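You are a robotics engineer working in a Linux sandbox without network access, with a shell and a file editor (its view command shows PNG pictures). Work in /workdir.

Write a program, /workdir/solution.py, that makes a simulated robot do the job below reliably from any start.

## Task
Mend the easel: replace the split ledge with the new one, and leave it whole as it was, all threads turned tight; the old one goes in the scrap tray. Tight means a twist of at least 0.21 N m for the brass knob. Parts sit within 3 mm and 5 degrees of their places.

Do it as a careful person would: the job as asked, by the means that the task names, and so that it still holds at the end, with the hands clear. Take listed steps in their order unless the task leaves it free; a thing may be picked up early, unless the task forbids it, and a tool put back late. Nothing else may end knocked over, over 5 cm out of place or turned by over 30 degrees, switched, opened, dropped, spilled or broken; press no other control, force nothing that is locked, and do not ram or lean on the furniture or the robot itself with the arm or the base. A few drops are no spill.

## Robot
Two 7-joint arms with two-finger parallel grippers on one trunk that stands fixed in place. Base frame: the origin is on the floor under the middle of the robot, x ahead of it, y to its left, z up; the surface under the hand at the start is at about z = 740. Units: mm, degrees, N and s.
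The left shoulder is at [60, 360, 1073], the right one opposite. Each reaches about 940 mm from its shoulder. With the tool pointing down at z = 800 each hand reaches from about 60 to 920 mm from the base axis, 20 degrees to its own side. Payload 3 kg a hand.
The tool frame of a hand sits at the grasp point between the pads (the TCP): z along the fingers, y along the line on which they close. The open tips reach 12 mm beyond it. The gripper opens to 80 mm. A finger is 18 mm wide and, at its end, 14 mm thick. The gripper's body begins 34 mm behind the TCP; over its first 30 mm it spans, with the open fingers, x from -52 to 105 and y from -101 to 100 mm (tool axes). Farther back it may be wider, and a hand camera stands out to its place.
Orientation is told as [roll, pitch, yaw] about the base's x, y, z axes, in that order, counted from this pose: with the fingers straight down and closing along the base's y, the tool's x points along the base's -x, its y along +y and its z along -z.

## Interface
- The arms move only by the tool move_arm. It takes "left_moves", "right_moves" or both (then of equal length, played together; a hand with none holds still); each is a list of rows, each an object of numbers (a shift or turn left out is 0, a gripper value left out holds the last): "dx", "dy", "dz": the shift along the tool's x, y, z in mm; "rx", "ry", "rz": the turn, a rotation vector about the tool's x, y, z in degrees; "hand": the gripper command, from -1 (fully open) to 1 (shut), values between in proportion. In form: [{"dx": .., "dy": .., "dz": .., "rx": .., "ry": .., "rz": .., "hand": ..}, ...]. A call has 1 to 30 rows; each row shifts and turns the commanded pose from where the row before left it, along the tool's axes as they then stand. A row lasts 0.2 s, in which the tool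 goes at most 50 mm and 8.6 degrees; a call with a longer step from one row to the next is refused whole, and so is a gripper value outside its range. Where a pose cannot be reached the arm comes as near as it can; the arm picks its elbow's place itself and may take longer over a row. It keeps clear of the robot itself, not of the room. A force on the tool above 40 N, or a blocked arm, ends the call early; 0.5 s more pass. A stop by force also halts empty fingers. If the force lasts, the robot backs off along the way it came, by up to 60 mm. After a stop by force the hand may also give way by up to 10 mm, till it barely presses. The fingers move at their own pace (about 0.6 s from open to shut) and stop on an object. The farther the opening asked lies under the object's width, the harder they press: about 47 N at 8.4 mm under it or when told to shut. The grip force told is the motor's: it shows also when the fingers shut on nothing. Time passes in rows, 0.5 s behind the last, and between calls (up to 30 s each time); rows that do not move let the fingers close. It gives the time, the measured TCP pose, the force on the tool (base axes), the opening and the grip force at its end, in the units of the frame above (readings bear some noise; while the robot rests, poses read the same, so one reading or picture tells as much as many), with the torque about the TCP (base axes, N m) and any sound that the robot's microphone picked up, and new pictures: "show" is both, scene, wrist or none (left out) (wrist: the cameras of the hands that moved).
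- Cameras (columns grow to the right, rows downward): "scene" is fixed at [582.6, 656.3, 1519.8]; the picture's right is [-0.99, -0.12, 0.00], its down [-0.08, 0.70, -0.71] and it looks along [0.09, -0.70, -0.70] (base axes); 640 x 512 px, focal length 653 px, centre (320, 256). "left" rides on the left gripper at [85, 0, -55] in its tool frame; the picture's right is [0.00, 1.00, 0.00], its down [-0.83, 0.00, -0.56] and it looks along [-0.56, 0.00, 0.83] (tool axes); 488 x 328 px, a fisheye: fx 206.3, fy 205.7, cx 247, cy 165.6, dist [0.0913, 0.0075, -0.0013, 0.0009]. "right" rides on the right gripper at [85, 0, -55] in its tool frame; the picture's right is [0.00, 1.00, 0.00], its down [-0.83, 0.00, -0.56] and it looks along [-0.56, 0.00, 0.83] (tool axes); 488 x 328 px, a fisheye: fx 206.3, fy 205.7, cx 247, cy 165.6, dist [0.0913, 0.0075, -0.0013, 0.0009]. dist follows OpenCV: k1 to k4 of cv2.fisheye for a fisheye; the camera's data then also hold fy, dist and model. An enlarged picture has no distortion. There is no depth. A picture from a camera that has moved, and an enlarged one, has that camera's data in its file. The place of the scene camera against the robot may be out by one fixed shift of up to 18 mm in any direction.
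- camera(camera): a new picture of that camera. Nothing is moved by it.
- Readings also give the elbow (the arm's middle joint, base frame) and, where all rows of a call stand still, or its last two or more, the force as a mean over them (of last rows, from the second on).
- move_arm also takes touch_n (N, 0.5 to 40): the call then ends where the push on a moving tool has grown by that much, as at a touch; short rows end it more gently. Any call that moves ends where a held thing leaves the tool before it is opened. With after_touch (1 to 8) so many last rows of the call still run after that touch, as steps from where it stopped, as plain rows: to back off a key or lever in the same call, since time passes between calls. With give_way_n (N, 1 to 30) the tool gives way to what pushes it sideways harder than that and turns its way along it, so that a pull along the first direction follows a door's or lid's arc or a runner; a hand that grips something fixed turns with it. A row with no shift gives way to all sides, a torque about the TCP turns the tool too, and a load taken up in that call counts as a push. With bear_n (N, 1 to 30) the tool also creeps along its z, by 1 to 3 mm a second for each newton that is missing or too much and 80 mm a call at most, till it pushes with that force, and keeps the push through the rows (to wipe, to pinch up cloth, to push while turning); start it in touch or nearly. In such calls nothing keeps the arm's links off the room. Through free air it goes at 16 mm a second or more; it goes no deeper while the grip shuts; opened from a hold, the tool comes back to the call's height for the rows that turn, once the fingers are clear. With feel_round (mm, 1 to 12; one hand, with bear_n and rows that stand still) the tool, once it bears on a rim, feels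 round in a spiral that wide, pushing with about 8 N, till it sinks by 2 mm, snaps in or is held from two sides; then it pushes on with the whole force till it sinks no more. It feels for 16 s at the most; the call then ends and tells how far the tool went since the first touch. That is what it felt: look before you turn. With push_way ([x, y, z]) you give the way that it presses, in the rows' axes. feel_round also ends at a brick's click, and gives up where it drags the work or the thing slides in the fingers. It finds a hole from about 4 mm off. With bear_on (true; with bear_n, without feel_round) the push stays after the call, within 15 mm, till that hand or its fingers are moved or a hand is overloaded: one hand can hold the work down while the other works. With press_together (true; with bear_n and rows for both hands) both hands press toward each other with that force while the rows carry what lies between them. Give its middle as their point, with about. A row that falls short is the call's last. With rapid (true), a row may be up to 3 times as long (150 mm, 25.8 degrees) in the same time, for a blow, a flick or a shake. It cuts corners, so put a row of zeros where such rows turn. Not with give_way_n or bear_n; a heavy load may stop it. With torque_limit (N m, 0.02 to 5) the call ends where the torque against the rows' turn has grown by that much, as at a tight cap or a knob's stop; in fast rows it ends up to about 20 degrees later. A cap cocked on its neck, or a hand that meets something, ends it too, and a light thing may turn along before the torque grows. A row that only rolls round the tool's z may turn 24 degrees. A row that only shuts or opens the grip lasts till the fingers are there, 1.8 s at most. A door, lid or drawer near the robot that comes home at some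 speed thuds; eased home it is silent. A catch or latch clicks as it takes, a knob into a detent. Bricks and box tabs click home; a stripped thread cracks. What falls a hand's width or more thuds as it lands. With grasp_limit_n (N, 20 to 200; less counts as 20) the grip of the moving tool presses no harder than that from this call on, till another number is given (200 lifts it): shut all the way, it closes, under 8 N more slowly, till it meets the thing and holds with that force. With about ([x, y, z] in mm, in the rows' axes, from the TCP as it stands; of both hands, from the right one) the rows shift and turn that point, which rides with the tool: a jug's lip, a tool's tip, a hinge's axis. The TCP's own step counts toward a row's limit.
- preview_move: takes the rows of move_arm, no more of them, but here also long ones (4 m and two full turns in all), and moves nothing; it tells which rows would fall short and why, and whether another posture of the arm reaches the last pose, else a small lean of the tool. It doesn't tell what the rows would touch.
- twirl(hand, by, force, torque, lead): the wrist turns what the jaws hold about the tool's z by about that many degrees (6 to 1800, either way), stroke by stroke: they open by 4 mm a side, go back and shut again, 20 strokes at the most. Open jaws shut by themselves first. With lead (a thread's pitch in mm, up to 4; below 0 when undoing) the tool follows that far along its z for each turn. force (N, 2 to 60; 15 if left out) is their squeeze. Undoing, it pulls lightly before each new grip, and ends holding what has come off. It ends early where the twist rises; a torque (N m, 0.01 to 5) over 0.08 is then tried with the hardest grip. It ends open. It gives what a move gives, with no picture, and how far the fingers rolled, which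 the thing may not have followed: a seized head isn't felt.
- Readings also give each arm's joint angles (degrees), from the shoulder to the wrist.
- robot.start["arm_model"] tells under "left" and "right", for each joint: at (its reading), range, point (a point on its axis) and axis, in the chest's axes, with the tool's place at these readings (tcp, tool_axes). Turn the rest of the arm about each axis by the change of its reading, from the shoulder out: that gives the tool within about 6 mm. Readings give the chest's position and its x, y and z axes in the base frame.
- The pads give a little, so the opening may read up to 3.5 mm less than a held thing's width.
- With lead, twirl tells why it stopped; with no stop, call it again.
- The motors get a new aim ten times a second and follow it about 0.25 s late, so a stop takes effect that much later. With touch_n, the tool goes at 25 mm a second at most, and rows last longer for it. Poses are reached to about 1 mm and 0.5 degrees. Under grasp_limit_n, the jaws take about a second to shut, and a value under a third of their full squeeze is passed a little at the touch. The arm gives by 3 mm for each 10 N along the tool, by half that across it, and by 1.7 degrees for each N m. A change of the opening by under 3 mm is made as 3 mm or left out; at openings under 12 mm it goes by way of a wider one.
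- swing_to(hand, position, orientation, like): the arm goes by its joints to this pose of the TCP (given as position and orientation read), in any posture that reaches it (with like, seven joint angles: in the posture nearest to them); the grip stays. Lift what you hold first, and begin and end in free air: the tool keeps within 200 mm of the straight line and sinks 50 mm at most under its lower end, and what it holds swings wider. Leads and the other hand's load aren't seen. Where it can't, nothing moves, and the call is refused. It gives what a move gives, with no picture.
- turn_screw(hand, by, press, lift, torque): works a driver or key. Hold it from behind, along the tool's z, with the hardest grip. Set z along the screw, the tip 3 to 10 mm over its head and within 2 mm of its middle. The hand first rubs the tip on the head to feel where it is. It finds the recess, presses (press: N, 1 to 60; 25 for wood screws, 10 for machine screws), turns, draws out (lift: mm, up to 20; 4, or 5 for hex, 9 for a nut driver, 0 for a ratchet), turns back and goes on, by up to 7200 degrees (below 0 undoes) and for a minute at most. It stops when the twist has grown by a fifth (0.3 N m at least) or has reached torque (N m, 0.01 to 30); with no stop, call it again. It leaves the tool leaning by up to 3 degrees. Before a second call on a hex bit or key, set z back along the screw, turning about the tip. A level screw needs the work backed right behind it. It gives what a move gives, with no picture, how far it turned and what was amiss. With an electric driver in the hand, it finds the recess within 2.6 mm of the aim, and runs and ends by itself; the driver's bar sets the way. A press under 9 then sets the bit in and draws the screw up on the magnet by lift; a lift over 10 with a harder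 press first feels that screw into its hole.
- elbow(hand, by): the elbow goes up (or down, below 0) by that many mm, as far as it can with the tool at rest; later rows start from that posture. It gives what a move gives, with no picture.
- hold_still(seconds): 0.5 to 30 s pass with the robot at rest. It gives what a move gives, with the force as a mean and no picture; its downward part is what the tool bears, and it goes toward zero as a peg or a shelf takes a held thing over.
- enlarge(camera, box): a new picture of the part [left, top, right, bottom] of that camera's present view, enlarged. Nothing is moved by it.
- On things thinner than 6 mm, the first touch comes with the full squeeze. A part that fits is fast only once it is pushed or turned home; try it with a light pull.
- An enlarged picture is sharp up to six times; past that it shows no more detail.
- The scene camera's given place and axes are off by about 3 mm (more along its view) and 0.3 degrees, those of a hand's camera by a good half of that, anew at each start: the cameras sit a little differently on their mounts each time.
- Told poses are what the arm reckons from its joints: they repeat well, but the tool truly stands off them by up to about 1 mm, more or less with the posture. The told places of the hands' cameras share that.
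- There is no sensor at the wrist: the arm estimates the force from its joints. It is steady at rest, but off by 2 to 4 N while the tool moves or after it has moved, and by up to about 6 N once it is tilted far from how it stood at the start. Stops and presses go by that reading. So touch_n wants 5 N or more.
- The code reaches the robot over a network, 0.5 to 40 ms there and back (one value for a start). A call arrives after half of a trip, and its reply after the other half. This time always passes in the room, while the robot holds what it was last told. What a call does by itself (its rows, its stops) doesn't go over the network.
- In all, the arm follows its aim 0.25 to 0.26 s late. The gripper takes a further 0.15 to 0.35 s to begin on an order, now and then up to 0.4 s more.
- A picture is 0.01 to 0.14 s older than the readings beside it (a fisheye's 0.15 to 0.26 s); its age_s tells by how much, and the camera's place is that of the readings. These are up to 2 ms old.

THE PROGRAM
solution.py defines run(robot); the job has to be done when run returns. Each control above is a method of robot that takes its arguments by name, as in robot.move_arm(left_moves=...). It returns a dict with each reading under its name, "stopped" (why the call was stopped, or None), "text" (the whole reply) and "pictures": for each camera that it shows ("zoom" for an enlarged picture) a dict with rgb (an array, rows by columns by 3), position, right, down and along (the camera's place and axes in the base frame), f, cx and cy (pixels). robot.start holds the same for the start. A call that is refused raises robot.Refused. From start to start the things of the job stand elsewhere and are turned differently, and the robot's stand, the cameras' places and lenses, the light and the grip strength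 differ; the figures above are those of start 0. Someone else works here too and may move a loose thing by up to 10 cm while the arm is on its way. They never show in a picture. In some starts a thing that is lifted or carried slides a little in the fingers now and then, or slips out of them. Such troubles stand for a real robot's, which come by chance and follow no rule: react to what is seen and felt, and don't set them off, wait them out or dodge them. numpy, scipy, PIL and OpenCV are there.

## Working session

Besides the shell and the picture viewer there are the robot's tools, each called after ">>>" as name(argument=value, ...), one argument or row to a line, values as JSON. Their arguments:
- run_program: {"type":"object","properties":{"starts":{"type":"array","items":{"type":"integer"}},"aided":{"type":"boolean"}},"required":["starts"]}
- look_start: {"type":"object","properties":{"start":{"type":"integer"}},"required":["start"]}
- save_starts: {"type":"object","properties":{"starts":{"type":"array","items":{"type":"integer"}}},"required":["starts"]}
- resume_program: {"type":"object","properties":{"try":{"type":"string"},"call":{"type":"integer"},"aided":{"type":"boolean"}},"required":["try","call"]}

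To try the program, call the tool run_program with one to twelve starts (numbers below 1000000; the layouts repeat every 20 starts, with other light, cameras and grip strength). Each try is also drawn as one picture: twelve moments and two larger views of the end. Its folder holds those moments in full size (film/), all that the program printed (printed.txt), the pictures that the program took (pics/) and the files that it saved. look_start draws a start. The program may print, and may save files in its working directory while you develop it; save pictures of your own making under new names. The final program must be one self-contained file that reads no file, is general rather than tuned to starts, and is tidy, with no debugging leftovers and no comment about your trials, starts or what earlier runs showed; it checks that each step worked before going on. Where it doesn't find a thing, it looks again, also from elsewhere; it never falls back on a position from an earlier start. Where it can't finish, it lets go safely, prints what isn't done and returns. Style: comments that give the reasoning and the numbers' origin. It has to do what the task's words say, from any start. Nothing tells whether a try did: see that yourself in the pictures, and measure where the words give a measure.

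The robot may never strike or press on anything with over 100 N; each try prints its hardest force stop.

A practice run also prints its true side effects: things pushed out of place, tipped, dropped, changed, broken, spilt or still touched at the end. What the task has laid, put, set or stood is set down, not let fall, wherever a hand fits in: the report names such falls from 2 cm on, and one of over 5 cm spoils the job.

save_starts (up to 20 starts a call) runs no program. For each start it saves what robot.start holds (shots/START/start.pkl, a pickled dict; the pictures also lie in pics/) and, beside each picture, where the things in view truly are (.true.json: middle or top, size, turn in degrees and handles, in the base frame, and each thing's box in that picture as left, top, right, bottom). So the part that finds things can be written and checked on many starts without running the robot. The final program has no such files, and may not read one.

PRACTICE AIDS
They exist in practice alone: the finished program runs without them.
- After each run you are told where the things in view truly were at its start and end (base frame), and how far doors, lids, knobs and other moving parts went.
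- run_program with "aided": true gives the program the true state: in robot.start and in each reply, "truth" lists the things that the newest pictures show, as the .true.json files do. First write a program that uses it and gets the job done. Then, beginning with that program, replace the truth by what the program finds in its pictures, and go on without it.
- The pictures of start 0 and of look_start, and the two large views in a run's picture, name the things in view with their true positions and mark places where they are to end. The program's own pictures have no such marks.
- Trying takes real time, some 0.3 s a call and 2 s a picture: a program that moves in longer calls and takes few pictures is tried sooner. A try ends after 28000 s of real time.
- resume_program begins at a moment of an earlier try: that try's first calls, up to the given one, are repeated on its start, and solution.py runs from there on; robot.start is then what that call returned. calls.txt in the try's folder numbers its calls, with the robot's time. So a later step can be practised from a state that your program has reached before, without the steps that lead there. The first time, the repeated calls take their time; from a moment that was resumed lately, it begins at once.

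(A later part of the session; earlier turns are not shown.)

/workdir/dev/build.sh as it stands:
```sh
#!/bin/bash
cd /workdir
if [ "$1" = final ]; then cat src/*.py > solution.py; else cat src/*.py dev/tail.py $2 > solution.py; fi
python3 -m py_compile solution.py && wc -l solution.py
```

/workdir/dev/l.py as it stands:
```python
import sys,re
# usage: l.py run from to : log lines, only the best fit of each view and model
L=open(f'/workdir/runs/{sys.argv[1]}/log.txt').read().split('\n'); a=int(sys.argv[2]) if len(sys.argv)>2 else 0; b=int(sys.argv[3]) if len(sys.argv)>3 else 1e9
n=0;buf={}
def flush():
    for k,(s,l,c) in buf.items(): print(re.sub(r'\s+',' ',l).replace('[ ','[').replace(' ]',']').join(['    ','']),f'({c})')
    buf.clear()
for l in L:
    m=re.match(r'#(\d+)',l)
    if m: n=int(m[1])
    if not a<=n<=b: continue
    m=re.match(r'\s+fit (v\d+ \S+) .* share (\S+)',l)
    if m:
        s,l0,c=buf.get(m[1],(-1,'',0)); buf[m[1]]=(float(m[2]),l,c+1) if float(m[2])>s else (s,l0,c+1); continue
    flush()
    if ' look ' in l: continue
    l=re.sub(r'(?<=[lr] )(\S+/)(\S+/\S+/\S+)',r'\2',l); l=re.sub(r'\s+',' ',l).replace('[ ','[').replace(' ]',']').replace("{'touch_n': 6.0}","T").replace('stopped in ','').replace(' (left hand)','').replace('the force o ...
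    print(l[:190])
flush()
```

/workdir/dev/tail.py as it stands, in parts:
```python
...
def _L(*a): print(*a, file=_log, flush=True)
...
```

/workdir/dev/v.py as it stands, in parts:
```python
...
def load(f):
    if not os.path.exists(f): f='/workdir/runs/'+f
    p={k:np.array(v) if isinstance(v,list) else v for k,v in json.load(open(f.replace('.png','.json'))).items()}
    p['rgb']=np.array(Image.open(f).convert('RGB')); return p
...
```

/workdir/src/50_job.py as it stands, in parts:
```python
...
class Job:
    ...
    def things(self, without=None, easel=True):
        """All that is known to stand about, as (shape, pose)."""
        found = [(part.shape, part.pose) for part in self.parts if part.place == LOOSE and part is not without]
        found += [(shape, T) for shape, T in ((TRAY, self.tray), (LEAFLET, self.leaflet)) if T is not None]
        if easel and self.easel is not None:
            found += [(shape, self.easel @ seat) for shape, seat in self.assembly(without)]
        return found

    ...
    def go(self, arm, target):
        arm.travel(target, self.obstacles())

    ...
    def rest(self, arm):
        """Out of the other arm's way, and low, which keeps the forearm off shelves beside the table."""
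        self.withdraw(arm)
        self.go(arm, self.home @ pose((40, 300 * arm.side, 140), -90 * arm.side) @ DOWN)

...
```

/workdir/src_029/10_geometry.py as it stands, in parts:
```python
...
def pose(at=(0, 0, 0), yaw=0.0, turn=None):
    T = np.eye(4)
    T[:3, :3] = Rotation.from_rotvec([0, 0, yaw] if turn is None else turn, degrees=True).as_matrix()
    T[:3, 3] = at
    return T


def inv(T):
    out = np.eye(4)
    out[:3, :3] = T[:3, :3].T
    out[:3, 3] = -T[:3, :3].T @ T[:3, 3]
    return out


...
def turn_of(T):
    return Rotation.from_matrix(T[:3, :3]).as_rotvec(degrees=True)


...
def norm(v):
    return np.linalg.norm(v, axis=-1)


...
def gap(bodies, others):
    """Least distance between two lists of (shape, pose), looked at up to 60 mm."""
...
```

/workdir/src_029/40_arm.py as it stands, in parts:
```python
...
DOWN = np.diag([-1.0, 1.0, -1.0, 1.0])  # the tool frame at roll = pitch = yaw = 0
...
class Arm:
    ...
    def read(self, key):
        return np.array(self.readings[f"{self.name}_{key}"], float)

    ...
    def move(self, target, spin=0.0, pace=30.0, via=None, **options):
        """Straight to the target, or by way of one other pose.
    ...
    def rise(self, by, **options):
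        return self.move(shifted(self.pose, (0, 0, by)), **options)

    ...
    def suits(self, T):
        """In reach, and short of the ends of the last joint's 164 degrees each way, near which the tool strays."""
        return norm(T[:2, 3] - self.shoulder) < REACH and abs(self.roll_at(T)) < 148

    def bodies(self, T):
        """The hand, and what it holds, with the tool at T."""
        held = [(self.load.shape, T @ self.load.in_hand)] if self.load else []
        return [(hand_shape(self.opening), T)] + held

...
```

>>> run_program(
  starts=[100,101,102,103,105,106],
  aided=true,
)

```text
start 100: the program ran to its end; ended at 1591 s after 1000 calls; force stops 0; side effects: easel holder was dropped, not set down; easel canvas was dropped, not set down; easel knob1 was dropped, not set down; picture: runs/030_start100/film.png
truly, at the start (base frame, mm): new ledge middle [733.0, 212.0, 760.0], turned 150.0 degrees; little canvas middle [653.0, 35.0, 844.0], turned -90.0 degrees; canvas holder middle [661.0, 35.0, 892.0], turned -90.0 degrees; crown bar middle [672.0, 35.0, 927.0], turned -90.0 degrees; brass knob middle [672.0, 90.0, 945.0], turned -90.0 degrees; brass knob middle [672.0, -20.0, 945.0], turned -90.0 degrees; split ledge middle [661.0, 35.0, 796.0], turned -90.0 degrees; easel scrap top [567.0, -200.0, 753.0], turned -90.0 degrees
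truly, at the end (base frame, mm): new ledge middle [668.0, 36.0, 796.0], turned -89.0 degrees; little canvas middle [660.0, 35.0, 844.0], turned -89.0 degrees; canvas holder middle [548.0, 289.0, 773.0], turned -98.0 degrees; crown bar middle [679.0, 38.0, 927.0], turned -89.0 degrees; brass knob middle [679.0, 92.0, 945.0], turned -58.0 degrees; brass knob middle [679.0, -18.0, 945.0], turned -41.0 degrees; split ledge middle [572.0, -203.0, 764.0], turned -90.0 degrees; easel scrap top [567.0, -202.0, 753.0], turned -90.0 degrees; scrap tray middle [567.0, -202.0, 763.0], turned -90.0 degrees; easel foot middle [674.0, 37.0, 845.0], turned -90.0 degrees; shirt tray middle [922.0, 555.0, 785.0], turned -90.0 degrees; yellow shirt middle [924.0, 559.0, 776.0], its own corners (two of the hem, then the upper outer ends) [[819.0, 544.0, 746.0], [908.0, 519.0, 746.0], [993.0, 498.0, 752.0], [853.0, 615.0, 745.0]], the middle of its top edge [1025.0, 609.0, 752.0], 21% lying open; repair job board middle [627.0, 33.0, 744.0], turned -90.0 degrees; leaflet middle [1007.0, 23.0, 873.0], turned -102.0 degrees
recover new ledge [0.0, 0.0, 0.0, 0.0, 0.71] loose [ 56. 167.  -0.] [   1.    0. -120.] # 56
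   truth [([61.0, 178.0, 11.0], 0)]
DROP right knob off [-74. 374. 233.] # 266
Trying again: the right knob slipped out of the fingers.
recover right knob [0.96] loose [-70. 353.  -0.] [ 0.  0. -0.] # 274
   truth [([5.0, 375.0, 12.0], 0), ([-70.0, 354.0, 12.0], 0)]
DROP crown bar off [-159.  159.   63.] # 306
Trying again: the crown bar slipped out of the fingers.
recover crown bar [0.91] loose [-158.  159.    0.] [ 1. -1. -2.] # 314
   truth [([-158.0, 160.0, 6.0], 0)]
DROP canvas off [-161.    9.  147.] # 365
Trying again: the canvas slipped out of the fingers.
recover canvas [0.95] loose [-161.    1.   -0.] [ 0. -0. -1.] # 373
   truth [([-163.0, 2.0, 45.0], 0)]
DROP canvas holder on [-124.  193.  207.] # 489
Trying again: the canvas holder slipped out of the fingers.
recover canvas holder [0.92] loose [-127.  255.    7.] [ 1. 25. -1.] # 497
   truth [([-135.0, 256.0, 13.0], 25)]
Trying again: something was in the way to the canvas holder.
Trying again: something was in the way to the canvas holder.
Trying again: something was in the way to the canvas holder.
Trying again: something was in the way to the canvas holder.
FAILED canvas holder something was in the way to the canvas holder # 534
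DROP crown bar on [-119.   54.  213.] # 548
Trying again: the crown bar slipped out of the fingers.
recover crown bar [0.88] loose [-138.  109.    1.] [ 0. -1. -2.] # 557
   truth [([-138.0, 110.0, 6.0], 0)]
twist 0.21(19) 0.07(24) 0.21(9) 0.29(8)
twist 0.08(24) 0.14(24) 0.30(8) 0.22(14)
real 1706 cpu 161 calls 1000 offs [0.4, 0.7, 0.7]

start 101: the program ran to its end; ended at 950 s after 540 calls; force stops 0; side effects: none; picture: runs/030_start101/film.png
truly, at the start (base frame, mm): new ledge middle [662.0, 224.0, 760.0], turned -8.0 degrees; little canvas middle [653.0, 35.0, 844.0], turned -90.0 degrees; canvas holder middle [661.0, 35.0, 892.0], turned -90.0 degrees; crown bar middle [672.0, 35.0, 927.0], turned -90.0 degrees; brass knob middle [672.0, 90.0, 945.0], turned -90.0 degrees; brass knob middle [672.0, -20.0, 945.0], turned -90.0 degrees; split ledge middle [661.0, 35.0, 796.0], turned -90.0 degrees; easel scrap top [567.0, -200.0, 753.0], turned -90.0 degrees
truly, at the end (base frame, mm): new ledge middle [662.0, 224.0, 760.0], turned -8.0 degrees; little canvas middle [513.0, 35.0, 794.0], turned -90.0 degrees; canvas holder middle [532.0, 365.0, 756.0], turned -90.0 degrees; crown bar middle [512.0, 196.0, 755.0], turned -90.0 degrees; brass knob middle [728.0, 425.0, 761.0], turned -123.0 degrees; brass knob middle [612.0, 227.0, 778.0], turned -55.0 degrees; split ledge middle [663.0, 38.0, 796.0], turned -88.0 degrees; easel scrap top [567.0, -201.0, 753.0], turned -90.0 degrees; scrap tray middle [567.0, -201.0, 763.0], turned -90.0 degrees; easel foot middle [668.0, 39.0, 845.0], turned -88.0 degrees; shirt tray middle [922.0, 555.0, 785.0], turned -90.0 degrees; yellow shirt middle [924.0, 559.0, 776.0], its own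 corners (two of the hem, then the upper outer ends) [[819.0, 544.0, 746.0], [908.0, 519.0, 746.0], [993.0, 498.0, 752.0], [853.0, 615.0, 745.0]], the middle of its top edge [1025.0, 609.0, 752.0], 21% lying open; leaflet middle [970.0, -56.0, 873.0], turned -73.0 degrees; repair job board middle [627.0, 34.0, 744.0], turned -90.0 degrees
recover new ledge [0.0, 0.0, 0.0, 0.0, 0.69] loose [ -7. 200.  -0.] [-0.  1. 82.] # 56
   truth [([-10.0, 190.0, 11.0], 0)]
DROP left knob off [  8. 383.  45.] # 164
Trying again: the left knob slipped out of the fingers.
recover left knob [0.0, 0.0, 0.0, 0.0, 0.0, 0.0, 0.0, 0.0, 0.0, 0.0] lost [  9. 382.  27.] [0. 0. 0.] # 226
   truth [([55.0, 393.0, 12.0], 180), ([3.0, -46.0, 196.0], 0)]
FAILED left knob the left knob wasn't found lying the right way up # 226
DROP right knob off [-25. 144. 233.] # 328
Trying again: the right knob slipped out of the fingers.
recover right knob [0.36, 0.0, 0.0, 0.0, 0.0, 0.0, 0.0, 0.0, 0.0, 0.0, 0.0, 0.0, 0.0, 0.0] lost [-25. 144. 214.] [-0.  0. 63.] # 445
   truth [([51.0, 385.0, 12.0], 180), ([-64.0, 186.0, 29.0], 148)]
FAILED right knob the right knob wasn't found lying the right way up # 445
Trying again: the split ledge slipped out of the fingers.
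recover split ledge [0.74] loose [ 0. -1. 36.] [ 0.  2. -0.] # 537
   truth [([-10.0, 0.0, 47.0], 0)]
FAILED split ledge the hand has no room at the split ledge # 537
real 978 cpu 137 calls 540 offs None

start 102: the program ran to its end; ended at 1745 s after 1047 calls; force stops 0; side effects: easel canvas was dropped, not set down; easel holder was dropped, not set down; easel split was dropped, not set down; easel knob0 was dropped, not set down; picture: runs/030_start102/film.png
truly, at the start (base frame, mm): new ledge middle [582.0, 265.0, 760.0], turned -30.0 degrees; little canvas middle [553.0, 35.0, 844.0], turned -90.0 degrees; canvas holder middle [561.0, 35.0, 892.0], turned -90.0 degrees; crown bar middle [572.0, 35.0, 927.0], turned -90.0 degrees; brass knob middle [572.0, 90.0, 945.0], turned -90.0 degrees; brass knob middle [572.0, -20.0, 945.0], turned -90.0 degrees; split ledge middle [561.0, 35.0, 796.0], turned -90.0 degrees; easel scrap top [467.0, -200.0, 753.0], turned -90.0 degrees; scrap tray middle [467.0, -200.0, 763.0], turned -90.0 degrees; easel foot middle [567.0, 35.0, 845.0], turned -90.0 degrees; repair job board middle [527.0, 35.0, 744.0], turned -90.0 degrees
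truly, at the end (base frame, mm): new ledge middle [561.0, 30.0, 796.0], turned -95.0 degrees; little canvas middle [553.0, 31.0, 844.0], turned -95.0 degrees; canvas holder middle [442.0, 296.0, 756.0], turned -92.0 degrees; crown bar middle [572.0, 28.0, 927.0], turned -95.0 degrees; brass knob middle [577.0, 84.0, 945.0], turned 134.0 degrees; brass knob middle [567.0, -26.0, 945.0], turned -45.0 degrees; split ledge middle [469.0, -202.0, 764.0], turned -89.0 degrees; easel scrap top [467.0, -201.0, 753.0], turned -90.0 degrees; scrap tray middle [467.0, -201.0, 763.0], turned -90.0 degrees; easel foot middle [567.0, 29.0, 845.0], turned -95.0 degrees; shirt tray middle [822.0, 555.0, 785.0], turned -90.0 degrees; yellow shirt middle [824.0, 559.0, 776.0], its own corners (two of the hem, then the upper outer ends) [[719.0, 544.0, 746.0], [808.0, 519.0, 746.0], [893.0, 498.0, 752.0], [753.0, 615.0, 745.0]], the middle of its top edge [925.0, 609.0, 752.0], 21% lying open; repair job board middle [527.0, 34.0, 744.0], turned -90.0 degrees; leaflet middle [868.0, -22.0, 873.0], turned -81.0 degrees
.0, 0.0, 0.0, 0.0, 0.79] loose [ 17. 239.  -0.] [ 0.  0. 59.] # 53
   truth [([13.0, 230.0, 11.0], 0)]
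DROP crown bar off [-158.  160.   63.] # 281
Trying again: the crown bar slipped out of the fingers.
recover crown bar [0.91] loose [-159.  159.   -0.] [ 0. -0. -0.] # 289
   truth [([-158.0, 160.0, 6.0], 0)]
recover crown bar [0.94] loose [-150.  103.   -1.] [ 0. -0.  2.] # 298
   truth [([-149.0, 104.0, 6.0], 0)]
DROP split ledge off [ -76. -161.  241.] # 383
Trying again: the split ledge slipped out of the fingers.
recover split ledge [0.0, 0.0, 0.8] loose [-67. -72.  20.] [  4. -19.  71.] # 409
   truth [([-73.0, -84.0, 27.0], 18)]
Trying again: the right arm stopped: stopped in row 7 (right hand): the arm was blocked (forearm on something outside); the commanded pose is now the measured one.
Trying again: the right arm stopped: stopped in row 3 (right hand): the arm was blocked (forearm on something outside); the commanded pose is now the measured one.
DROP new ledge on [ -1. 227. 214.] # 446
Trying again: the new ledge slipped out of the fingers.
recover new ledge [0.76] loose [ 16. 239.  -0.] [-0.  0. 60.] # 454
   truth [([11.0, 230.0, 11.0], 0)]
DROP canvas on [-100.    0.  286.] # 489
Trying again: the canvas slipped out of the fingers.
recover canvas [0.0, 0.0, 0.0, 0.0, 0.85] loose [-118.   -7.    1.] [-0. -1. -1.] # 522
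   truth [([-117.0, -7.0, 45.0], 0)]
DROP canvas holder on [-126.  193.  207.] # 559
Trying again: the canvas holder slipped out of the fingers.
recover canvas holder [0.0, 0.91] loose [-115.  262.    6.] [-0. 25. -1.] # 571
   truth [([-122.0, 263.0, 13.0], 25)]
Trying again: something was in the way to the canvas holder.
Trying again: something was in the way to the canvas holder.
Trying again: something was in the way to the canvas holder.
Trying again: something was in the way to the canvas holder.
FAILED canvas holder something was in the way to the canvas holder # 608
DROP crown bar on [-156.  160.   75.] # 619
Trying again: the crown bar slipped out of the fingers.
recover crown bar [0.92] loose [-165.  163.   -0.] [ 0. -0.  4.] # 627
   truth [([-165.0, 164.0, 6.0], 0)]
DROP left knob on [ 13. 380. 233.] # 662
twist
Trying again: the left knob slipped out of the fingers.
recover left knob [1.0] loose [ 14. 381.  -0.] [ 0.  0. -2.] # 670
   truth [([16.0, 380.0, 12.0], 0), ([-65.0, 380.0, 12.0], 0)]
twist 0.02(24) 0.21(24) 0.30(8)
twist 0.05(24) 0.07(24) 0.30(8) 0.28(8)
real 1970 cpu 221 calls 1047 offs [0.1, 1.3, 0.8]

start 103: the program ran to its end; ended at 1357 s after 714 calls; force stops 0; side effects: easel knob1 was dropped, not set down; easel canvas was dropped, not set down; easel knob0 was dropped, not set down; picture: runs/030_start103/film.png
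truly, at the start (base frame, mm): new ledge middle [751.0, 223.0, 760.0], turned -116.0 degrees; little canvas middle [653.0, 35.0, 844.0], turned -90.0 degrees; canvas holder middle [661.0, 35.0, 892.0], turned -90.0 degrees; crown bar middle [672.0, 35.0, 927.0], turned -90.0 degrees; brass knob middle [672.0, 90.0, 945.0], turned -90.0 degrees; brass knob middle [672.0, -20.0, 945.0], turned -90.0 degrees; split ledge middle [661.0, 35.0, 796.0], turned -90.0 degrees; easel scrap top [567.0, -200.0, 753.0], turned -90.0 degrees; scrap tray middle [567.0, -200.0, 763.0], turned -90.0 degrees
truly, at the end (base frame, mm): new ledge middle [665.0, 37.0, 796.0], turned -90.0 degrees; little canvas middle [679.0, -206.0, 772.0], turned -180.0 degrees; canvas holder middle [533.0, 365.0, 756.0], turned -90.0 degrees; crown bar middle [587.0, 73.0, 761.0], turned -112.0 degrees; brass knob middle [683.0, 415.0, 761.0], turned -26.0 degrees; brass knob middle [579.0, 115.0, 761.0], turned 76.0 degrees; split ledge middle [570.0, -198.0, 764.0], turned -90.0 degrees; easel scrap top [567.0, -201.0, 753.0], turned -90.0 degrees; scrap tray middle [567.0, -201.0, 763.0], turned -90.0 degrees; easel foot middle [671.0, 38.0, 845.0], turned -90.0 degrees; shirt tray middle [922.0, 555.0, 785.0], turned -90.0 degrees; yellow shirt middle [924.0, 559.0, 776.0], its own corners (two of the hem, then the upper outer ends) [[819.0, 544.0, 746.0], [908.0, 519.0, 746.0], [993.0, 498.0, 752.0], [853.0, 615.0, 745.0]], the middle of its top edge [1025.0, 609.0, 752.0], 21% lying open; repair job board middle [627.0, 35.0, 744.0], turned -90.0 degrees; leaflet middle [976.0, -19.0, 873.0], turned -97.0 degrees
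recover new ledge [0.0, 0.0, 0.0, 0.0, 0.0, 0.68] loose [ 89. 183.   1.] [ -0.   1. -26.] # 63
   truth [([77.0, 187.0, 10.0], 0)]
DROP left knob off [ 11. 378.  96.] # 165
Trying again: the left knob slipped out of the fingers.
recover left knob [0.98] loose [ 13. 379.  -0.] [ 0.  0. -1.] # 173
   truth [([12.0, 378.0, 11.0], 0), ([1.0, -50.0, 195.0], 0)]
DROP right knob off [-39. 145. 233.] # 297
Trying again: the right knob slipped out of the fingers.
recover right knob [0.0, 0.0, 0.0, 0.0, 0.0, 0.0, 0.0, 0.0, 0.0, 0.0, 0.0, 0.0, 0.0, 0.0] lost [-39. 145. 214.] [-0. -0. 57.] # 397
   truth [([-6.0, 375.0, 11.0], 0), ([-100.0, 70.0, 12.0], 61)]
FAILED right knob the right knob wasn't found lying the right way up # 397
DROP crown bar off [-104.   98.  228.] # 411
Trying again: the crown bar slipped out of the fingers.
recover crown bar [0.0, 0.31, 0.0, 0.0, 0.0, 0.0, 0.0, 0.0, 0.0, 0.0, 0.0, 0.0, 0.0, 0.0, 0.0, 0.0] lost [-103.   97.  214.] [-0.  0.  0.] # 516
   truth [([-91.0, 34.0, 11.0], 90)]
FAILED crown bar the crown bar wasn't found lying the right way up # 516
DROP canvas off [-164.    5.  285.] # 549
Trying again: the canvas slipped out of the fingers.
recover canvas [0.0, 0.0, 0.0, 0.0, 0.0, 0.0, 0.0, 0.0, 0.0, 0.0, 0.0, 0.0, 0.0, 0.0] lost [-164.   -3.  215.] [-0.  0.  0.] # 652
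   truth [([-3.0, -244.0, 22.0], 90)]
FAILED canvas the canvas wasn't found lying the right way up # 652
real 1466 cpu 291 calls 714 offs [0.7]

start 105: the program ran to its end; ended at 948 s after 507 calls; force stops 0; side effects: none; picture: runs/030_start105/film.png
truly, at the start (base frame, mm): new ledge middle [564.0, 201.0, 760.0], turned 45.0 degrees; little canvas middle [453.0, -15.0, 844.0], turned -90.0 degrees; canvas holder middle [461.0, -15.0, 892.0], turned -90.0 degrees; crown bar middle [472.0, -15.0, 927.0], turned -90.0 degrees; brass knob middle [472.0, 40.0, 945.0], turned -90.0 degrees; brass knob middle [472.0, -70.0, 945.0], turned -90.0 degrees; split ledge middle [461.0, -15.0, 796.0], turned -90.0 degrees; easel scrap top [367.0, -250.0, 753.0], turned -90.0 degrees
truly, at the end (base frame, mm): new ledge middle [564.0, 201.0, 760.0], turned 45.0 degrees; little canvas middle [404.0, -18.0, 787.0], turned -89.0 degrees; canvas holder middle [372.0, 256.0, 756.0], turned -90.0 degrees; crown bar middle [313.0, 146.0, 755.0], turned -90.0 degrees; brass knob middle [483.0, 366.0, 761.0], turned -12.0 degrees; brass knob middle [402.0, 367.0, 761.0], turned -173.0 degrees; split ledge middle [459.0, -17.0, 796.0], turned -89.0 degrees; easel scrap top [367.0, -251.0, 753.0], turned -90.0 degrees; scrap tray middle [367.0, -251.0, 763.0], turned -90.0 degrees; easel foot middle [464.0, -16.0, 845.0], turned -89.0 degrees; shirt tray middle [722.0, 505.0, 785.0], turned -90.0 degrees; yellow shirt middle [724.0, 509.0, 776.0], its own corners (two of the hem, then the upper outer ends) [[619.0, 494.0, 746.0], [708.0, 469.0, 746.0], [793.0, 448.0, 752.0], [653.0, 565.0, 745.0]], the middle of its top edge [825.0, 559.0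, 752.0], 21% lying open; repair job board middle [427.0, -16.0, 744.0], turned -90.0 degrees; leaflet middle [792.0, -89.0, 873.0], turned -101.0 degrees
recover new ledge [0.0, 0.0, 0.0, 0.0, 0.75] loose [ 85. 224.   0.] [ -0.   0. 134.] # 54
   truth [([94.0, 215.0, 11.0], 0)]
DROP left knob off [ 13. 382.  49.] # 162
Trying again: the left knob slipped out of the fingers.
recover left knob [1.0] loose [ 11. 381.   0.] [ 0.  0. -1.] # 171
   truth [([13.0, 381.0, 12.0], 0), ([1.0, -54.0, 196.0], 0)]
DROP canvas holder off [-89. 275.  71.] # 322
Trying again: the canvas holder slipped out of the fingers.
recover canvas holder [0.86] loose [-83. 275.   2.] [ 0.  9. -1.] # 330
   truth [([-92.0, 275.0, 7.0], 9)]
DROP canvas off [-156.   13.  285.] # 362
Trying again: the canvas slipped out of the fingers.
recover canvas [0.0, 0.0, 0.0, 0.0, 0.0, 0.0, 0.0, 0.0, 0.0, 0.0, 0.0, 0.0, 0.0, 0.0] lost [-156.    5.  215.] [-0.  0. -1.] # 451
   truth [([-64.0, 0.0, 38.0], 44)]
FAILED canvas the canvas wasn't found lying the right way up # 451
Trying again: something was in the way to the split ledge.
Trying again: something was in the way to the split ledge.
Trying again: something was in the way to the split ledge.
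Trying again: something was in the way to the split ledge.
Trying again: something was in the way to the split ledge.
FAILED split ledge something was in the way to the split ledge # 503
real 1023 cpu 166 calls 507 offs None

start 106: the program ran to its end; ended at 1304 s after 580 calls; force stops 0; side effects: none; picture: runs/030_start106/film.png
truly, at the start (base frame, mm): new ledge middle [666.0, 206.0, 760.0], turned 137.0 degrees; little canvas middle [553.0, -15.0, 844.0], turned -90.0 degrees; canvas holder middle [561.0, -15.0, 892.0], turned -90.0 degrees; crown bar middle [572.0, -15.0, 927.0], turned -90.0 degrees; brass knob middle [572.0, 40.0, 945.0], turned -90.0 degrees; brass knob middle [572.0, -70.0, 945.0], turned -90.0 degrees; split ledge middle [561.0, -15.0, 796.0], turned -90.0 degrees; easel scrap top [467.0, -250.0, 753.0], turned -90.0 degrees
truly, at the end (base frame, mm): new ledge middle [666.0, 207.0, 760.0], turned 137.0 degrees; little canvas middle [554.0, -16.0, 844.0], turned -89.0 degrees; canvas holder middle [324.0, 122.0, 752.0], turned -104.0 degrees; crown bar middle [412.0, 146.0, 755.0], turned -91.0 degrees; brass knob middle [582.0, 366.0, 761.0], turned 155.0 degrees; brass knob middle [525.0, 308.0, 762.0], turned 172.0 degrees; split ledge middle [562.0, -17.0, 796.0], turned -89.0 degrees; easel scrap top [467.0, -249.0, 753.0], turned -90.0 degrees; scrap tray middle [467.0, -249.0, 763.0], turned -90.0 degrees; easel foot middle [568.0, -16.0, 845.0], turned -89.0 degrees; shirt tray middle [822.0, 505.0, 785.0], turned -90.0 degrees; yellow shirt middle [824.0, 509.0, 776.0], its own corners (two of the hem, then the upper outer ends) [[719.0, 494.0, 746.0], [808.0, 469.0, 746.0], [893.0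, 448.0, 752.0], [753.0, 565.0, 745.0]], the middle of its top edge [925.0, 559.0, 752.0], 21% lying open; repair job board middle [527.0, -14.0, 744.0], turned -90.0 degrees; leaflet middle [899.0, -54.0, 873.0], turned -88.0 degrees
recover new ledge [0.0, 0.0, 0.0, 0.0, 0.0, 0.0, 0.0, 0.49, 0.64] loose [ 88. 213.  -1.] [   0.    0. -133.] # 78
   truth [([93.0, 220.0, 10.0], 0)]
DROP right knob off [-65. 350. 232.] # 279
Trying again: the right knob slipped out of the fingers.
recover right knob [0.51, 0.0, 0.0, 0.0, 0.0, 0.0, 0.0, 0.0, 0.0, 0.0, 0.0, 0.0] loose [-48. 324.  -4.] [0. 0. 6.] # 347
   truth [([11.0, 379.0, 11.0], 0), ([-47.0, 321.0, 12.0], 61)]
Trying again: the right knob was no longer where it had been seen.
Trying again: the right knob was no longer where it had been seen.
Trying again: the right knob was no longer where it had been seen.
Trying again: the right knob was no longer where it had been seen.
FAILED right knob the right knob was no longer where it had been seen # 386
DROP crown bar off [-160.  162.  226.] # 401
Trying again: the crown bar slipped out of the fingers.
recover crown bar [0.8] loose [-113.  116.   -1.] [ 0. -1. -0.] # 410
   truth [([-115.0, 116.0, 5.0], 0)]
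DROP canvas holder off [-63. 138. 232.] # 441
Trying again: the canvas holder slipped out of the fingers.
recover canvas holder [0.0, 0.0, 0.0, 0.0, 0.0, 0.0, 0.0, 0.0, 0.0, 0.0, 0.0, 0.0, 0.0, 0.0, 0.0, 0.0, 0.0, 0.0] lost [-53. 139. 214.] [-0.  4. -0.] # 578
   truth [([-249.0, 140.0, 2.0], 169)]
FAILED canvas holder the canvas holder wasn't found lying the right way up # 578
real 1443 cpu 423 calls 580 offs None
```

```bash
cd /workdir && python3 dev/l.py 030_start100 495 512; python3 dev/l.py 030_start101 516 540 | tail -22; python3 dev/l.py 030_start102 405 425 | cut -c1-230; python3 - <<'EOF'
import pickle
s=pickle.load(open('/workdir/shots/0/start.pkl','rb')); print(s['arm_model']['left']); print(s['arm_model']['right']['range'])
EOF
```

```text
     fit v495 HOLDER [544.97 288.03 746.03] [0.17 11.17 0.22] share 0.74 moved [0.03 1.03 2.77] (3)
#496 863s l move/_play/_call2 [544.5 290.6 877.2] [0.1 -0.1 0.3] F[0.2 -0.4 1.2] Tz 0.08 w18.1 g0.0 q7 10 
     fit v497 HOLDER [543.06 288.46 755.28] [-0. 24.38 0.14] share 0.94 moved [1.16 -0.19 -2.57] (6)
     fit v495 HOLDER [542.34 288.74 755.32] [0.44 25.08 0.26] share 0.92 moved [-0.19 0.1 -0.6] (6)
 ends v495 HOLDER 0.61
 ends v497 HOLDER 0.74
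 confirm canvas holder guess [-124.65 256.38 -2.38] [-2.13 18.01 -1.] -> [-126.92 254.75 6.52] [0.5 24.81 -0.91] share 0.92 borne True
#498 874s l set_fingers/_play/_call2 [544.6 290.7 877.2] [0.1 -0.1 0.2] F[0.1 -0.4 1.3] Tz 0.08 w66.1 g0.1 q7 10 
#499 877s l move/_play/_call2 [540.1 287.9 831.3] [-24.5 0.1 -90.] F[1.8 1.8 -0.3] Tz 0.33 w66.1 g0.1 q7 -78 
#500 880s l move/_play/_call2 T [539.6 289.5 783.7] [-24.8 0.5 -90.] F[2. -0.4 1.2] Tz 0.07 w66.1 g0.1 q7 -77 
#501 882s l move/_play/_call2 T [539.9 288. 780.4] [-25.1 0.2 -89.5] F[1.7 0.7 0.9] Tz 0.05 w66.1 g0.0 q7 -77 STOP row 5: touch; the commanded pose now li 
#502 883s l move/_play/_call2 T [539.4 288.6 780.] [-24.6 0.5 -90.] F[1.5 0.7 2.] Tz 0.09 w66.1 g0.0 q7 -77 STOP row 4: touch; the commanded pose now li 
!! put_on Setback('something was in the way to the canvas holder')
#503 884s l move/_play/_call2 [539.2 288.4 829.8] [-24.7 0.5 -90.] F[-0.2 0.9 -0.1] Tz 0.17 w66.1 g0.0 q7 -78 
== put_on canvas holder
#504 890s l move/_play/_call2 [532.2 288.9 843.] [0.1 0.3 90.3] F[1.1 -0.6 -0.6] Tz 0.11 w66.1 g0.1 q7 93 
     fit v505 HOLDER [543.26 288.49 755.33] [-0.13 24.98 0.07] share 0.94 moved [0.72 -0.15 -0.59] (3)
 ends v505 HOLDER 0.90
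#506 891s l set_fingers/_play/_call2 [532.2 288.9 843.1] [0.1 0.3 90.2] F[0.9 -0.5 -0.6] Tz 0.11 w66.1 g0.1 q7 93 
#507 893s l move/_play/_call2 [539.8 288.4 830.9] [24.9 -0.2 90.2] F[1.2 0.1 0.4] Tz 0.17 w66.1 g0.1 q7 91 
#508 896s l move/_play/_call2 T [540.8 288.2 783.1] [25. 0.5 90.2] F[1.7 -0.8 -0.1] Tz 0.28 w66.1 g0.1 q7 89 
#509 897s l move/_play/_call2 T [541.6 288.3 779.9] [24.5 -0.1 90.1] F[0.2 -0.1 0.5] Tz 0.36 w66.1 g0.1 q7 89 STOP row 6: touch; the commanded pose now li 
#510 899s l move/_play/_call2 T [540.8 288.8 780.] [24.9 0.2 90.2] F[1. 1.2 0.6] Tz 0.31 w66.1 g0.0 q7 89 STOP row 4: touch; the commanded pose now li 
!! put_on Setback('something was in the way to the canvas holder')
#511 900s l move/_play/_call2 [540.3 288.2 830.4] [25. 0.2 90.1] F[0.7 0.5 -1.2] Tz 0.14 w66.1 g0.0 q7 90 
== put_on canvas holder
#512 906s l move/_play/_call2 [532. 254.1 842.2] [-0.2 0.1 -89.7] F[0.3 -1.4 1.1] Tz 0.17 w66.1 g0.0 q7 -70 
!! scrap Setback('the split ledge slipped out of the fingers')
#529 926s r set_fingers/_play/_call2 [654.7 29. 884.1] [0.4 -0.2 91.5] F[-0.2 0.6 -1.1] Tz 0.07 w18.0 g0.0 q7 -50 el[308.8 -249.9 1254.] 
#530 927s r move/_play/_call2 [654.1 28.7 927.6] [0.4 -0.2 91.5] F[-0.3 0.6 -0.9] Tz 0.05 w18.0 g0.0 q7 -51 el[298. -255.1 1271.] 
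== scrap split ledge
== recover right split ledge
#531 929s r move/_play/_call2 [643.2 37. 1014.1] [0. 0. 91.8] F[-0.8 1.1 -0.7] Tz 0.23 w18.0 g0.1 q7 -51 el[274. -259.9 1298.] 
     fit v532 EASEL [672.99 38.04 748.9] [0. 0. 1.98] share 0.46 moved [-0.4 0.86 0.] (3)
     fit v532 LEDGE [673.88 37.69 784.9] [0. 0. 1.76] share 0.90 moved [0.9 -0.35 0.] (90)
#533 939s r move/_play/_call2 [674.2 37.2 926.6] [-0.1 -0.1 90.1] F[-0.2 -0.3 0.] Tz 0.17 w18.0 g0.1 q7 -50 el[309. -246.1 1252.] 
     fit v534 LEDGE [671.61 37.09 782.85] [-2.03 6.74 1.98] share 0.81 moved [-2.02 -0.57 -1.86] (3)
#535 940s r move/_play/_call2 [674.3 37.4 953.6] [-0.1 -0.1 90.1] F[-0.5 0.2 -0.4] Tz 0.13 w18.0 g0.0 q7 -50 el[303.1 -248. 1260.2] 
#536 943s r move/_play/_call2 [672.9 38.3 953.1] [0.4 0. 179.8] F[0.6 -0.1 -0.9] Tz 0.34 w18.0 g0.0 q7 -134 el[320. -271. 1250.1] 
     fit v537 LEDGE [673.28 37.3 784.6] [0.75 1.71 1.36] share 0.74 moved [-0.35 -0.36 -0.11] (4)
     fit v534 LEDGE [672.75 37.32 783.7] [-0.34 3.43 1.84] share 0.77 moved [-0.44 -0.09 -0.82] (6)
 ends v534 LEDGE 0.56
 ends v537 LEDGE 0.76
 confirm split ledge guess [0.63 -0.39 35.81] [0.64 0.74 -0.22] -> [0.18 -0.63 35.61] [0.06 2. -0.3] share 0.74 borne True
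!! scrap GiveUp('the hand has no room at the split ledge')
#538 945s r move/_play/_call2 [673.1 37.9 975.] [0.3 0. 179.6] F[0. 1.3 -1.6] Tz 0.08 w18.0 g0.1 q7 -134 el[316.1 -272.1 1255.9] 
#539 948s r move/_play/_call2 [715.5 -265.7 975.] [0.1 -0.1 90.4] F[0.6 1.3 -0.7] Tz 0.31 w18.0 g0.1 q7 -77 el[271. -362. 1321.8] 
#540 950s r move/_play/_call2 [713.5 -265.2 888.7] [0.2 -0.1 90.] F[0.3 0.1 -1.3] Tz 0.38 w18.0 g0.0 q7 -75 el[298.8 -362.8 1294.8] 

#405 759s r move/_play/_call2 [502.3 -40.8 928.7] [0.1 -0.1 89.7] F[-1.6 -0.5 1.2] Tz -0.1 w18.1 g0.1 q7 -42 el[209. -325.9 1361.9] 
     fit v406 LEDGE [503.48 -39.48 767.32] [-1.65 -10.34 70.96] share 0.56 moved [0.84 1.98 4.26] (5)
#407 766s r move/_play/_call2 [502.9 -41.2 928.3] [0.1 0. -180.] F[-0.2 -0.5 -0.1] Tz -0.02 w18.1 g0.1 q7 -124 el[235.9 -362.1 1347.9] 
#408 766s r move/_play/_call2 [502.1 -41.7 927.4] [0.1 0. 179.9] F[0.1 -0.5 0.8] Tz 0.08 w18.1 g0.1 q7 -124 el[235.9 -362.1 1347.9] 
     fit v409 LEDGE [503.85 -38.26 768.28] [4.14 -18.78 71.13] share 0.80 moved [-0.06 -0.05 -0.31] (6)
     fit v406 LEDGE [503.79 -38.36 768.47] [2.87 -18.3 70.98] share 0.82 moved [-0.12 -0.14 -0.13] (6)
 ends v406 LEDGE 0.62
 ends v409 LEDGE 0.74
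 confirm split ledge guess [-68.41 -75.39 14.36] [-1.85 1.37 72.33] -> [-67.14 -72.15 19.89] [3.89 -18.53 71.03] share 0.80 borne True
#410 771s r set_fingers/_play/_call2 [502.3 -42.2 927.5] [-0.1 -0.1 180.] F[-0.4 -0.1 0.2] Tz 0.08 w30.0 g0.1 q7 -124 el[235.9 -362.9 1347.9] 
#411 772s r move/_play/_call2 [502.7 -41.9 974.5] [-0.1 -0.1 179.9] F[0.5 -2.6 -0.2] Tz -0.03 w30.0 g0.1 q7 -129 el[206.2 -359.1 1364.9] 
#412 776s r move/_play/_call2 [560.5 -83.4 974.2] [-7.2 -16.1 73.] F[-1. 1. -0.7] Tz 0.0 w30.0 g0.1 q7 -44 el[175.9 -340. 1378.2] 
#413 778s r move/_play/_call2 [560.1 -83.4 907.6] [-7.2 -16.1 72.7] F[0.9 -0.3 1.2] Tz -0.01 w30.0 g0.1 q7 -34 el[226. -347.1 1354.1] 
#414 783s r move/_play/_call2 T [560.6 -82.3 806.7] [-7.9 -16.2 72.9] F[1. -0.3 1.4] Tz 0.07 w30.0 g0.1 q7 -24 el[287. -318.7 1304.] 
#415 785s r move/_play/_call2 T [560.4 -83.2 798.3] [-7.2 -16.1 72.7] F[0.7 0.3 0.9] Tz 0.0 w30.0 g0.0 q7 -24 el[292.1 -320.1 1299.] 
     fit v416 LEDGE [504.12 -37.14 768.44] [3.93 -18.53 71.26] share 0.76 moved [0.21 1.08 -0.15] (3)
 ends v416 LEDGE 0.69
#417 786s r move/_play/_call2 T [560.5 -81.8 798.3] [-7.2 -16.1 72.7] F[0.4 -0.1 0.6] Tz 0.06 w30.0 g0.0 q7 -24 el[291.9 -319.1 1299.1] 
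#418 787s r set_fingers/_play/_call2 [560.3 -81.7 798.3] [-7.5 -16.5 72.8] F[0.7 0.6 0.2] Tz 0.02 w18.2 g39.9 q7 -24 el[292. -318.1 1299.1] 
#419 790s r move/_play/_call2 [560.2 -81. 982.9] [-7.6 -16.5 72.8] F[-1.3 -0.8 -1.5] Tz -0.11 w18.2 g40.1 q7 -44 el[171.2 -341.1 1379.] 
== find_tray right
#420 792s r move/_play/_call2 [467.4 -202.5 985.4] [0.1 0. 89.8] F[-0.2 -0.1 -0.4] Tz 0.07 w18.2 g39.8 q7 -82 el[47.8 -283. 1390.] 
#421 793s r move/_play/_call2 [466.1 -202.1 964.] [0. 0. 90.3] F[1. 0.4 0.3] Tz 0.18 w18.2 g40.3 q7 -82 el[62. -285. 1391.1] 
 tray [466.69 -200.92 748.7] [0. 0. 0.31]
#423 797s r move/_play/_call2 [465.5 -272.4 825.6] [-0.5 0.2 0.5] F[0.4 -1.9 -1.4] Tz 0.2 w18.2 g40.1 q7 32 el[199. -393. 1366.8] 
== see_load right
     fit v424 LEDGE [481.15 -199.9 796.77] [-0.5 0.29 0.5] share 0.71 moved [-0.38 1.6 -1.12] (1)
 ends v424 LEDGE 0.36
     fit v424 LEDGE [480.94 -201.57 796.95] [-0.5 0.33 0.5] share 0.73 moved [-6.58 -0.09 4.09] (36)
 ends v424 LEDGE 0.36
 in hand [0.25 0. 0.04] [0. 0. 0.]
#425 800s r move/_play/_call2 T [465. -272.3 788.3] [0.4 0. 0.1] F[-0.1 -1.5 0.9] Tz 0.24 w18.2 g39.7 q7 40 el[236. -403.9 1345.] 
{'at': [6.59, -19.47, 8.64, 129.05, 3.09, 70.14, 13.73], 'range': [[-164.0, 164.0], [-99.0, 99.0], [-164.0, 164.0], [6.0, 174.0], [-164.0, 164.0], [-33.0, 179.0], [-209.0, 119.0]], 'point': [[60.0, 360.0, 0.0], [60.0, 360.0, 0.0], [-44.6, 372.1, 297.9], [30.4, 350.9, 325.1], [407.5, 254.4, 272.8], [407.5, 254.4, 272.8], [493.1, 233.5, 165.9]], 'axis': [[0.0, 0.0, -1.0], [0.1148, 0.9934, 0.0], [0.331, -0.0382, -0.9428], [0.2542, 0.9659, 0.0501], [-0.9143, 0.2231, 0.3382], [0.2368, 0.9716, -0.0007], [-0.0014, 0.0011, 1.0]], 'slides': [False, False, False, False, False, False, False], 'tcp': [493.2, 233.3, 65.9], 'tool_axes': [[-1.0, -0.0006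, -0.0013], [-0.0006, 1.0, -0.0011], [0.0014, -0.0011, -1.0]]}
[[-164.0, 164.0], [-99.0, 99.0], [-164.0, 164.0], [6.0, 174.0], [-164.0, 164.0], [-33.0, 179.0], [-209.0, 119.0]]
```

```bash
cd /workdir && grep -h "confirm" runs/030_start106/log.txt | sed 's/  */ /g' | head -24 | cut -c1-200; python3 dev/l.py 030_start106 280 300 | grep -v "^#" | head -20; cd dev; K=0.7 python3 f.py 4 030_start106 $(grep -m1 -B400 "confirm right knob" ../runs/030_start106/log.txt | grep " look " | tail -3 | cut -d' ' -f1 | tr -d '#') 030_start100 $(grep -m1 -B400 "confirm canvas holder" ../runs/030_start100/log.txt | grep " look " | tail -1 | cut -d' ' -f1 | tr -d '#')
```

```text
#30 64s l _do/survey/_recover/recover/_confirm/confirm/go_to_look/go/travel/move/_play/_call2 [544.1 -9. 968.8] [ -0.2 0. -89.7] F[ 0.8 -1.3 0.4] Tz 0.15 w80.0 g0.0 q7 -48 
#31 look left [160, 25, 314, 179] _do/survey/_recover/recover/_confirm/confirm/examine/look/_call2
#32 70s l _do/survey/_recover/recover/_confirm/confirm/go_to_look/go/travel/move/_play/_call2 [544.1 -8.5 989.8] [ -0.2 0. -89.7] F[ 0.6 -0.3 -1.5] Tz 0.01 w80.0 g0.2 q7 -49 
#33 74s l _do/survey/_recover/recover/_confirm/confirm/go_to_look/go/travel/move/_play/_call2 [543.8 -8.7 989.7] [ 0. -0.1 -0.1] F[ 0.4 -1.8 -1.4] Tz 0.1 w80.0 g0.1 q7 39 
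#34 look left [167, 17, 324, 174] _do/survey/_recover/recover/_confirm/confirm/examine/look/_call2
 confirm new ledge guess [-29.49 5.04 12.89] [ 0.99 5.08 -0.03] -> [-27.53 5.1 32.41] [179.27 -0.2 6.36] share 0.00 borne True
#35 82s l _do/survey/_recover/recover/_confirm/confirm/go_to_look/go/travel/move/_play/_call2 [ 568.9 -9.7 1060.7] [ 0.2 -0.1 -90.1] F[ 0.1 -1.9 -0.8] Tz 0.21 w80.0 g0.0 q7 -51 
#36 look left [132, 22, 327, 218] _do/survey/_recover/recover/_confirm/confirm/examine/look/_call2
#37 88s l _do/survey/_recover/recover/_confirm/confirm/go_to_look/go/travel/move/_play/_call2 [ 568.8 -10.1 1059.5] [0. 0.1 0.3] F[ 0.2 -1.4 -1.1] Tz 0.12 w80.0 g0.0 q7 38 
#38 look left [133, 10, 355, 232] _do/survey/_recover/recover/_confirm/confirm/examine/look/_call2
 confirm new ledge guess [ -4.24 3.47 180.14] [-0.52 -0.64 -0.02] -> [ -6.05 3.46 178.7 ] [-0.4 -0.41 -0.13] share 0.00 borne True
#41 106s l _do/survey/_recover/recover/_confirm/confirm/go_to_look/go/travel/move/_play/_call2 [ 575.1 -12.5 1038.2] [ 0. 0. -89.8] F[ 0. -0.6 -1.2] Tz 0.04 w80.0 g0.1 q7 -50 
#42 look left [132, 21, 331, 220] _do/survey/_recover/recover/_confirm/confirm/examine/look/_call2
#43 114s l _do/survey/_recover/recover/_confirm/confirm/go_to_look/go/travel/move/_play/_call2 [ 575.2 -12.7 1039.1] [-0.1 0. 0.1] F[-0.2 -1.3 -0.2] Tz 0.03 w80.0 g0.1 q7 38 
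#44 look left [133, 11, 356, 233] _do/survey/_recover/recover/_confirm/confirm/examine/look/_call2
 confirm new ledge guess [ 1.81 2.2 158.57] [-0.62 5.48 0.06] -> [ -6.32 6.29 151.43] [-1.38 11.1 -0.11] share 0.00 borne True
#45 122s l _do/survey/_recover/recover/_confirm/confirm/go_to_look/go/travel/move/_play/_call2 [ 575.7 -12.1 1037.2] [ 0.1 0.1 -90.1] F[-0.2 -2.2 -0.9] Tz 0.07 w80.0 g0.0 q7 -50 
#46 look left [131, 23, 330, 222] _do/survey/_recover/recover/_confirm/confirm/examine/look/_call2
#47 130s l _do/survey/_recover/recover/_confirm/confirm/go_to_look/go/travel/move/_play/_call2 [ 575.4 -12. 1038.7] [0. 0.1 0. ] F[-0.6 -1.4 -2. ] Tz 0.15 w80.0 g0.1 q7 38 
#48 look left [132, 11, 355, 233] _do/survey/_recover/recover/_confirm/confirm/examine/look/_call2
 confirm new ledge guess [ 1.79 1.79 158.51] [-0.52 5.5 0.05] -> [ -3.97 6.09 159.44] [ 0.46 11.21 -0.21] share 0.00 borne True
#51 142s l _do/survey/_recover/recover/_confirm/confirm/go_to_look/go/travel/move/_play/_call2 [660. 200.6 882.6] [ -0.2 0. -90.3] F[ 0.6 -1.3 -0.3] Tz 0.18 w80.0 g0.0 q7 -73 
#52 look left [148, 16, 343, 212] _do/survey/_recover/recover/_confirm/confirm/examine/look/_call2
#53 145s l _do/survey/_recover/recover/_confirm/confirm/go_to_look/go/travel/move/_play/_call2 [659.3 198.9 884.5] [ 0.3 -0.1 0.2] F[-0.1 -2.5 -1. ] Tz -0.01 w80.0 g0.1 q7 12 
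!! park Setback('the right knob slipped out of the fingers')
!! take_off Setback('the right knob slipped out of the fingers')
== take_off right knob
== recover left right knob
     fit v283 KNOB [582.8 367.82 749.8] [0. 0. 6.4] share 0.78 moved [-1.99 -1.24 0.] (9)
     fit v285 KNOB [523.69 310.47 744.74] [0. 0. 14.4] share 0.55 moved [-1.2 -1.72 -3.52] (5)
     fit v287 KNOB [524.36 310.73 745.42] [0. 0. 6.4] share 0.54 moved [0.61 0.07 -1.44] (6)
     fit v285 KNOB [523.72 310.89 745.85] [0. 0. 6.4] share 0.55 moved [-0.06 0.02 -0.26] (6)
 ends v285 KNOB 0.37
 ends v287 KNOB 0.55
 confirm right knob guess [-46.61 323.49 -1.54] [0. 0. 5.99] -> [-47.71 324.18 -3.69] [0. 0. 5.99] share 0.51 borne True
     fit v289 KNOB [626.08 263.53 746.94] [0. 0. 14.4] share 0.32 moved [-0.01 0.2 -0.05] (5)
     fit v291 KNOB [623.61 264.95 744.8] [0. 0. 6.4] share 0.41 moved [-0.09 -0.01 -0.04] (6)
     fit v289 KNOB [623.69 264.96 744.84] [0. 0. 6.4] share 0.30 moved [0.68 0.1 -1.1] (6)
 ends v289 KNOB 0.22
 confirm right knob guess [50.57 278.29 -0.21] [0. 0. 5.99] -> [51.87 277.55 -4.96] [0. 0. 5.99] share 0.00 borne True
     fit v293 KNOB [524.41 310.4 749.8] [0. 0. 6.4] share 0.66 moved [1.62 1.34 0.] (9)
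     fit v295 KNOB [523.66 310.28 743.78] [0. 0. 6.4] share 0.55 moved [0.02 0.54 1.11] (5)
     fit v297 KNOB [526.33 311.56 742.6] [0. 0. 6.4] share 0.53 moved [-0.31 0. 0.91] (6)
     fit v295 KNOB [523.71 311.5 746.76] [0. 0. 6.4] share 0.51 moved [-0.06 -0.18 -0.43] (6)
(342, 1368, 3)
```

```bash
cd /workdir && cat > dev/x_lean.py <<'EOF'


def run(robot):
    job = Job(robot); arm = job.left
    E = {0: (672, 35), 5: (472, -15)}[5 if abs(robot.start['left_position'][0] - 592.0) < 1 else 0]
    job.home = job.easel = pose((*E, 749)); job.right.rise(min(1020 - job.right.pose[2, 3], 0)); job.rest(job.right)
    for spot in (-120, 280), (-30, 300):
        for lean in 45, -45:
            out = []
            for yaw in range(-180, 180, 30):
                up = job.home @ pose((*spot, 130), yaw) @ DOWN
                T = job.home @ pose((*spot, 90), yaw) @ pose(turn=(0, lean, 0)) @ DOWN
                away = T[:2, 3] - arm.shoulder; away /= norm(away)
                if not arm.suits(up): continue
                if gap(arm.bodies(T), job.things()) < 40: continue
                try:
                    job.go(arm, up); r0 = arm.roll_now
                    arm.move(T)
                    q = arm.read('joint angles'); D = inv(T) @ arm.pose
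                    out.append(f"yaw {yaw} out {T[:2, 2] @ away:.2f} r0 {r0:.0f} r {arm.roll_now:.0f} q5 {q[4]:.0f} q6 {q[5]:.0f} err {norm(D[:3, 3]):.0f}/{norm(turn_of(D)):.0f} el {arm.read('elbow').round()}")
                    arm.move(up)
                    out[-1] += f" back r {arm.roll_now:.0f} q5 {arm.read('joint angles')[4]:.0f}"
                except Setback as e:
                    out.append(f"yaw {yaw} {str(e)[:120]}"); arm.rise(30)
            _L(spot, lean); [_L('RES', o) for o in out]
EOF
dev/build.sh dev dev/x_lean.py
```

```text
1597 solution.py
```

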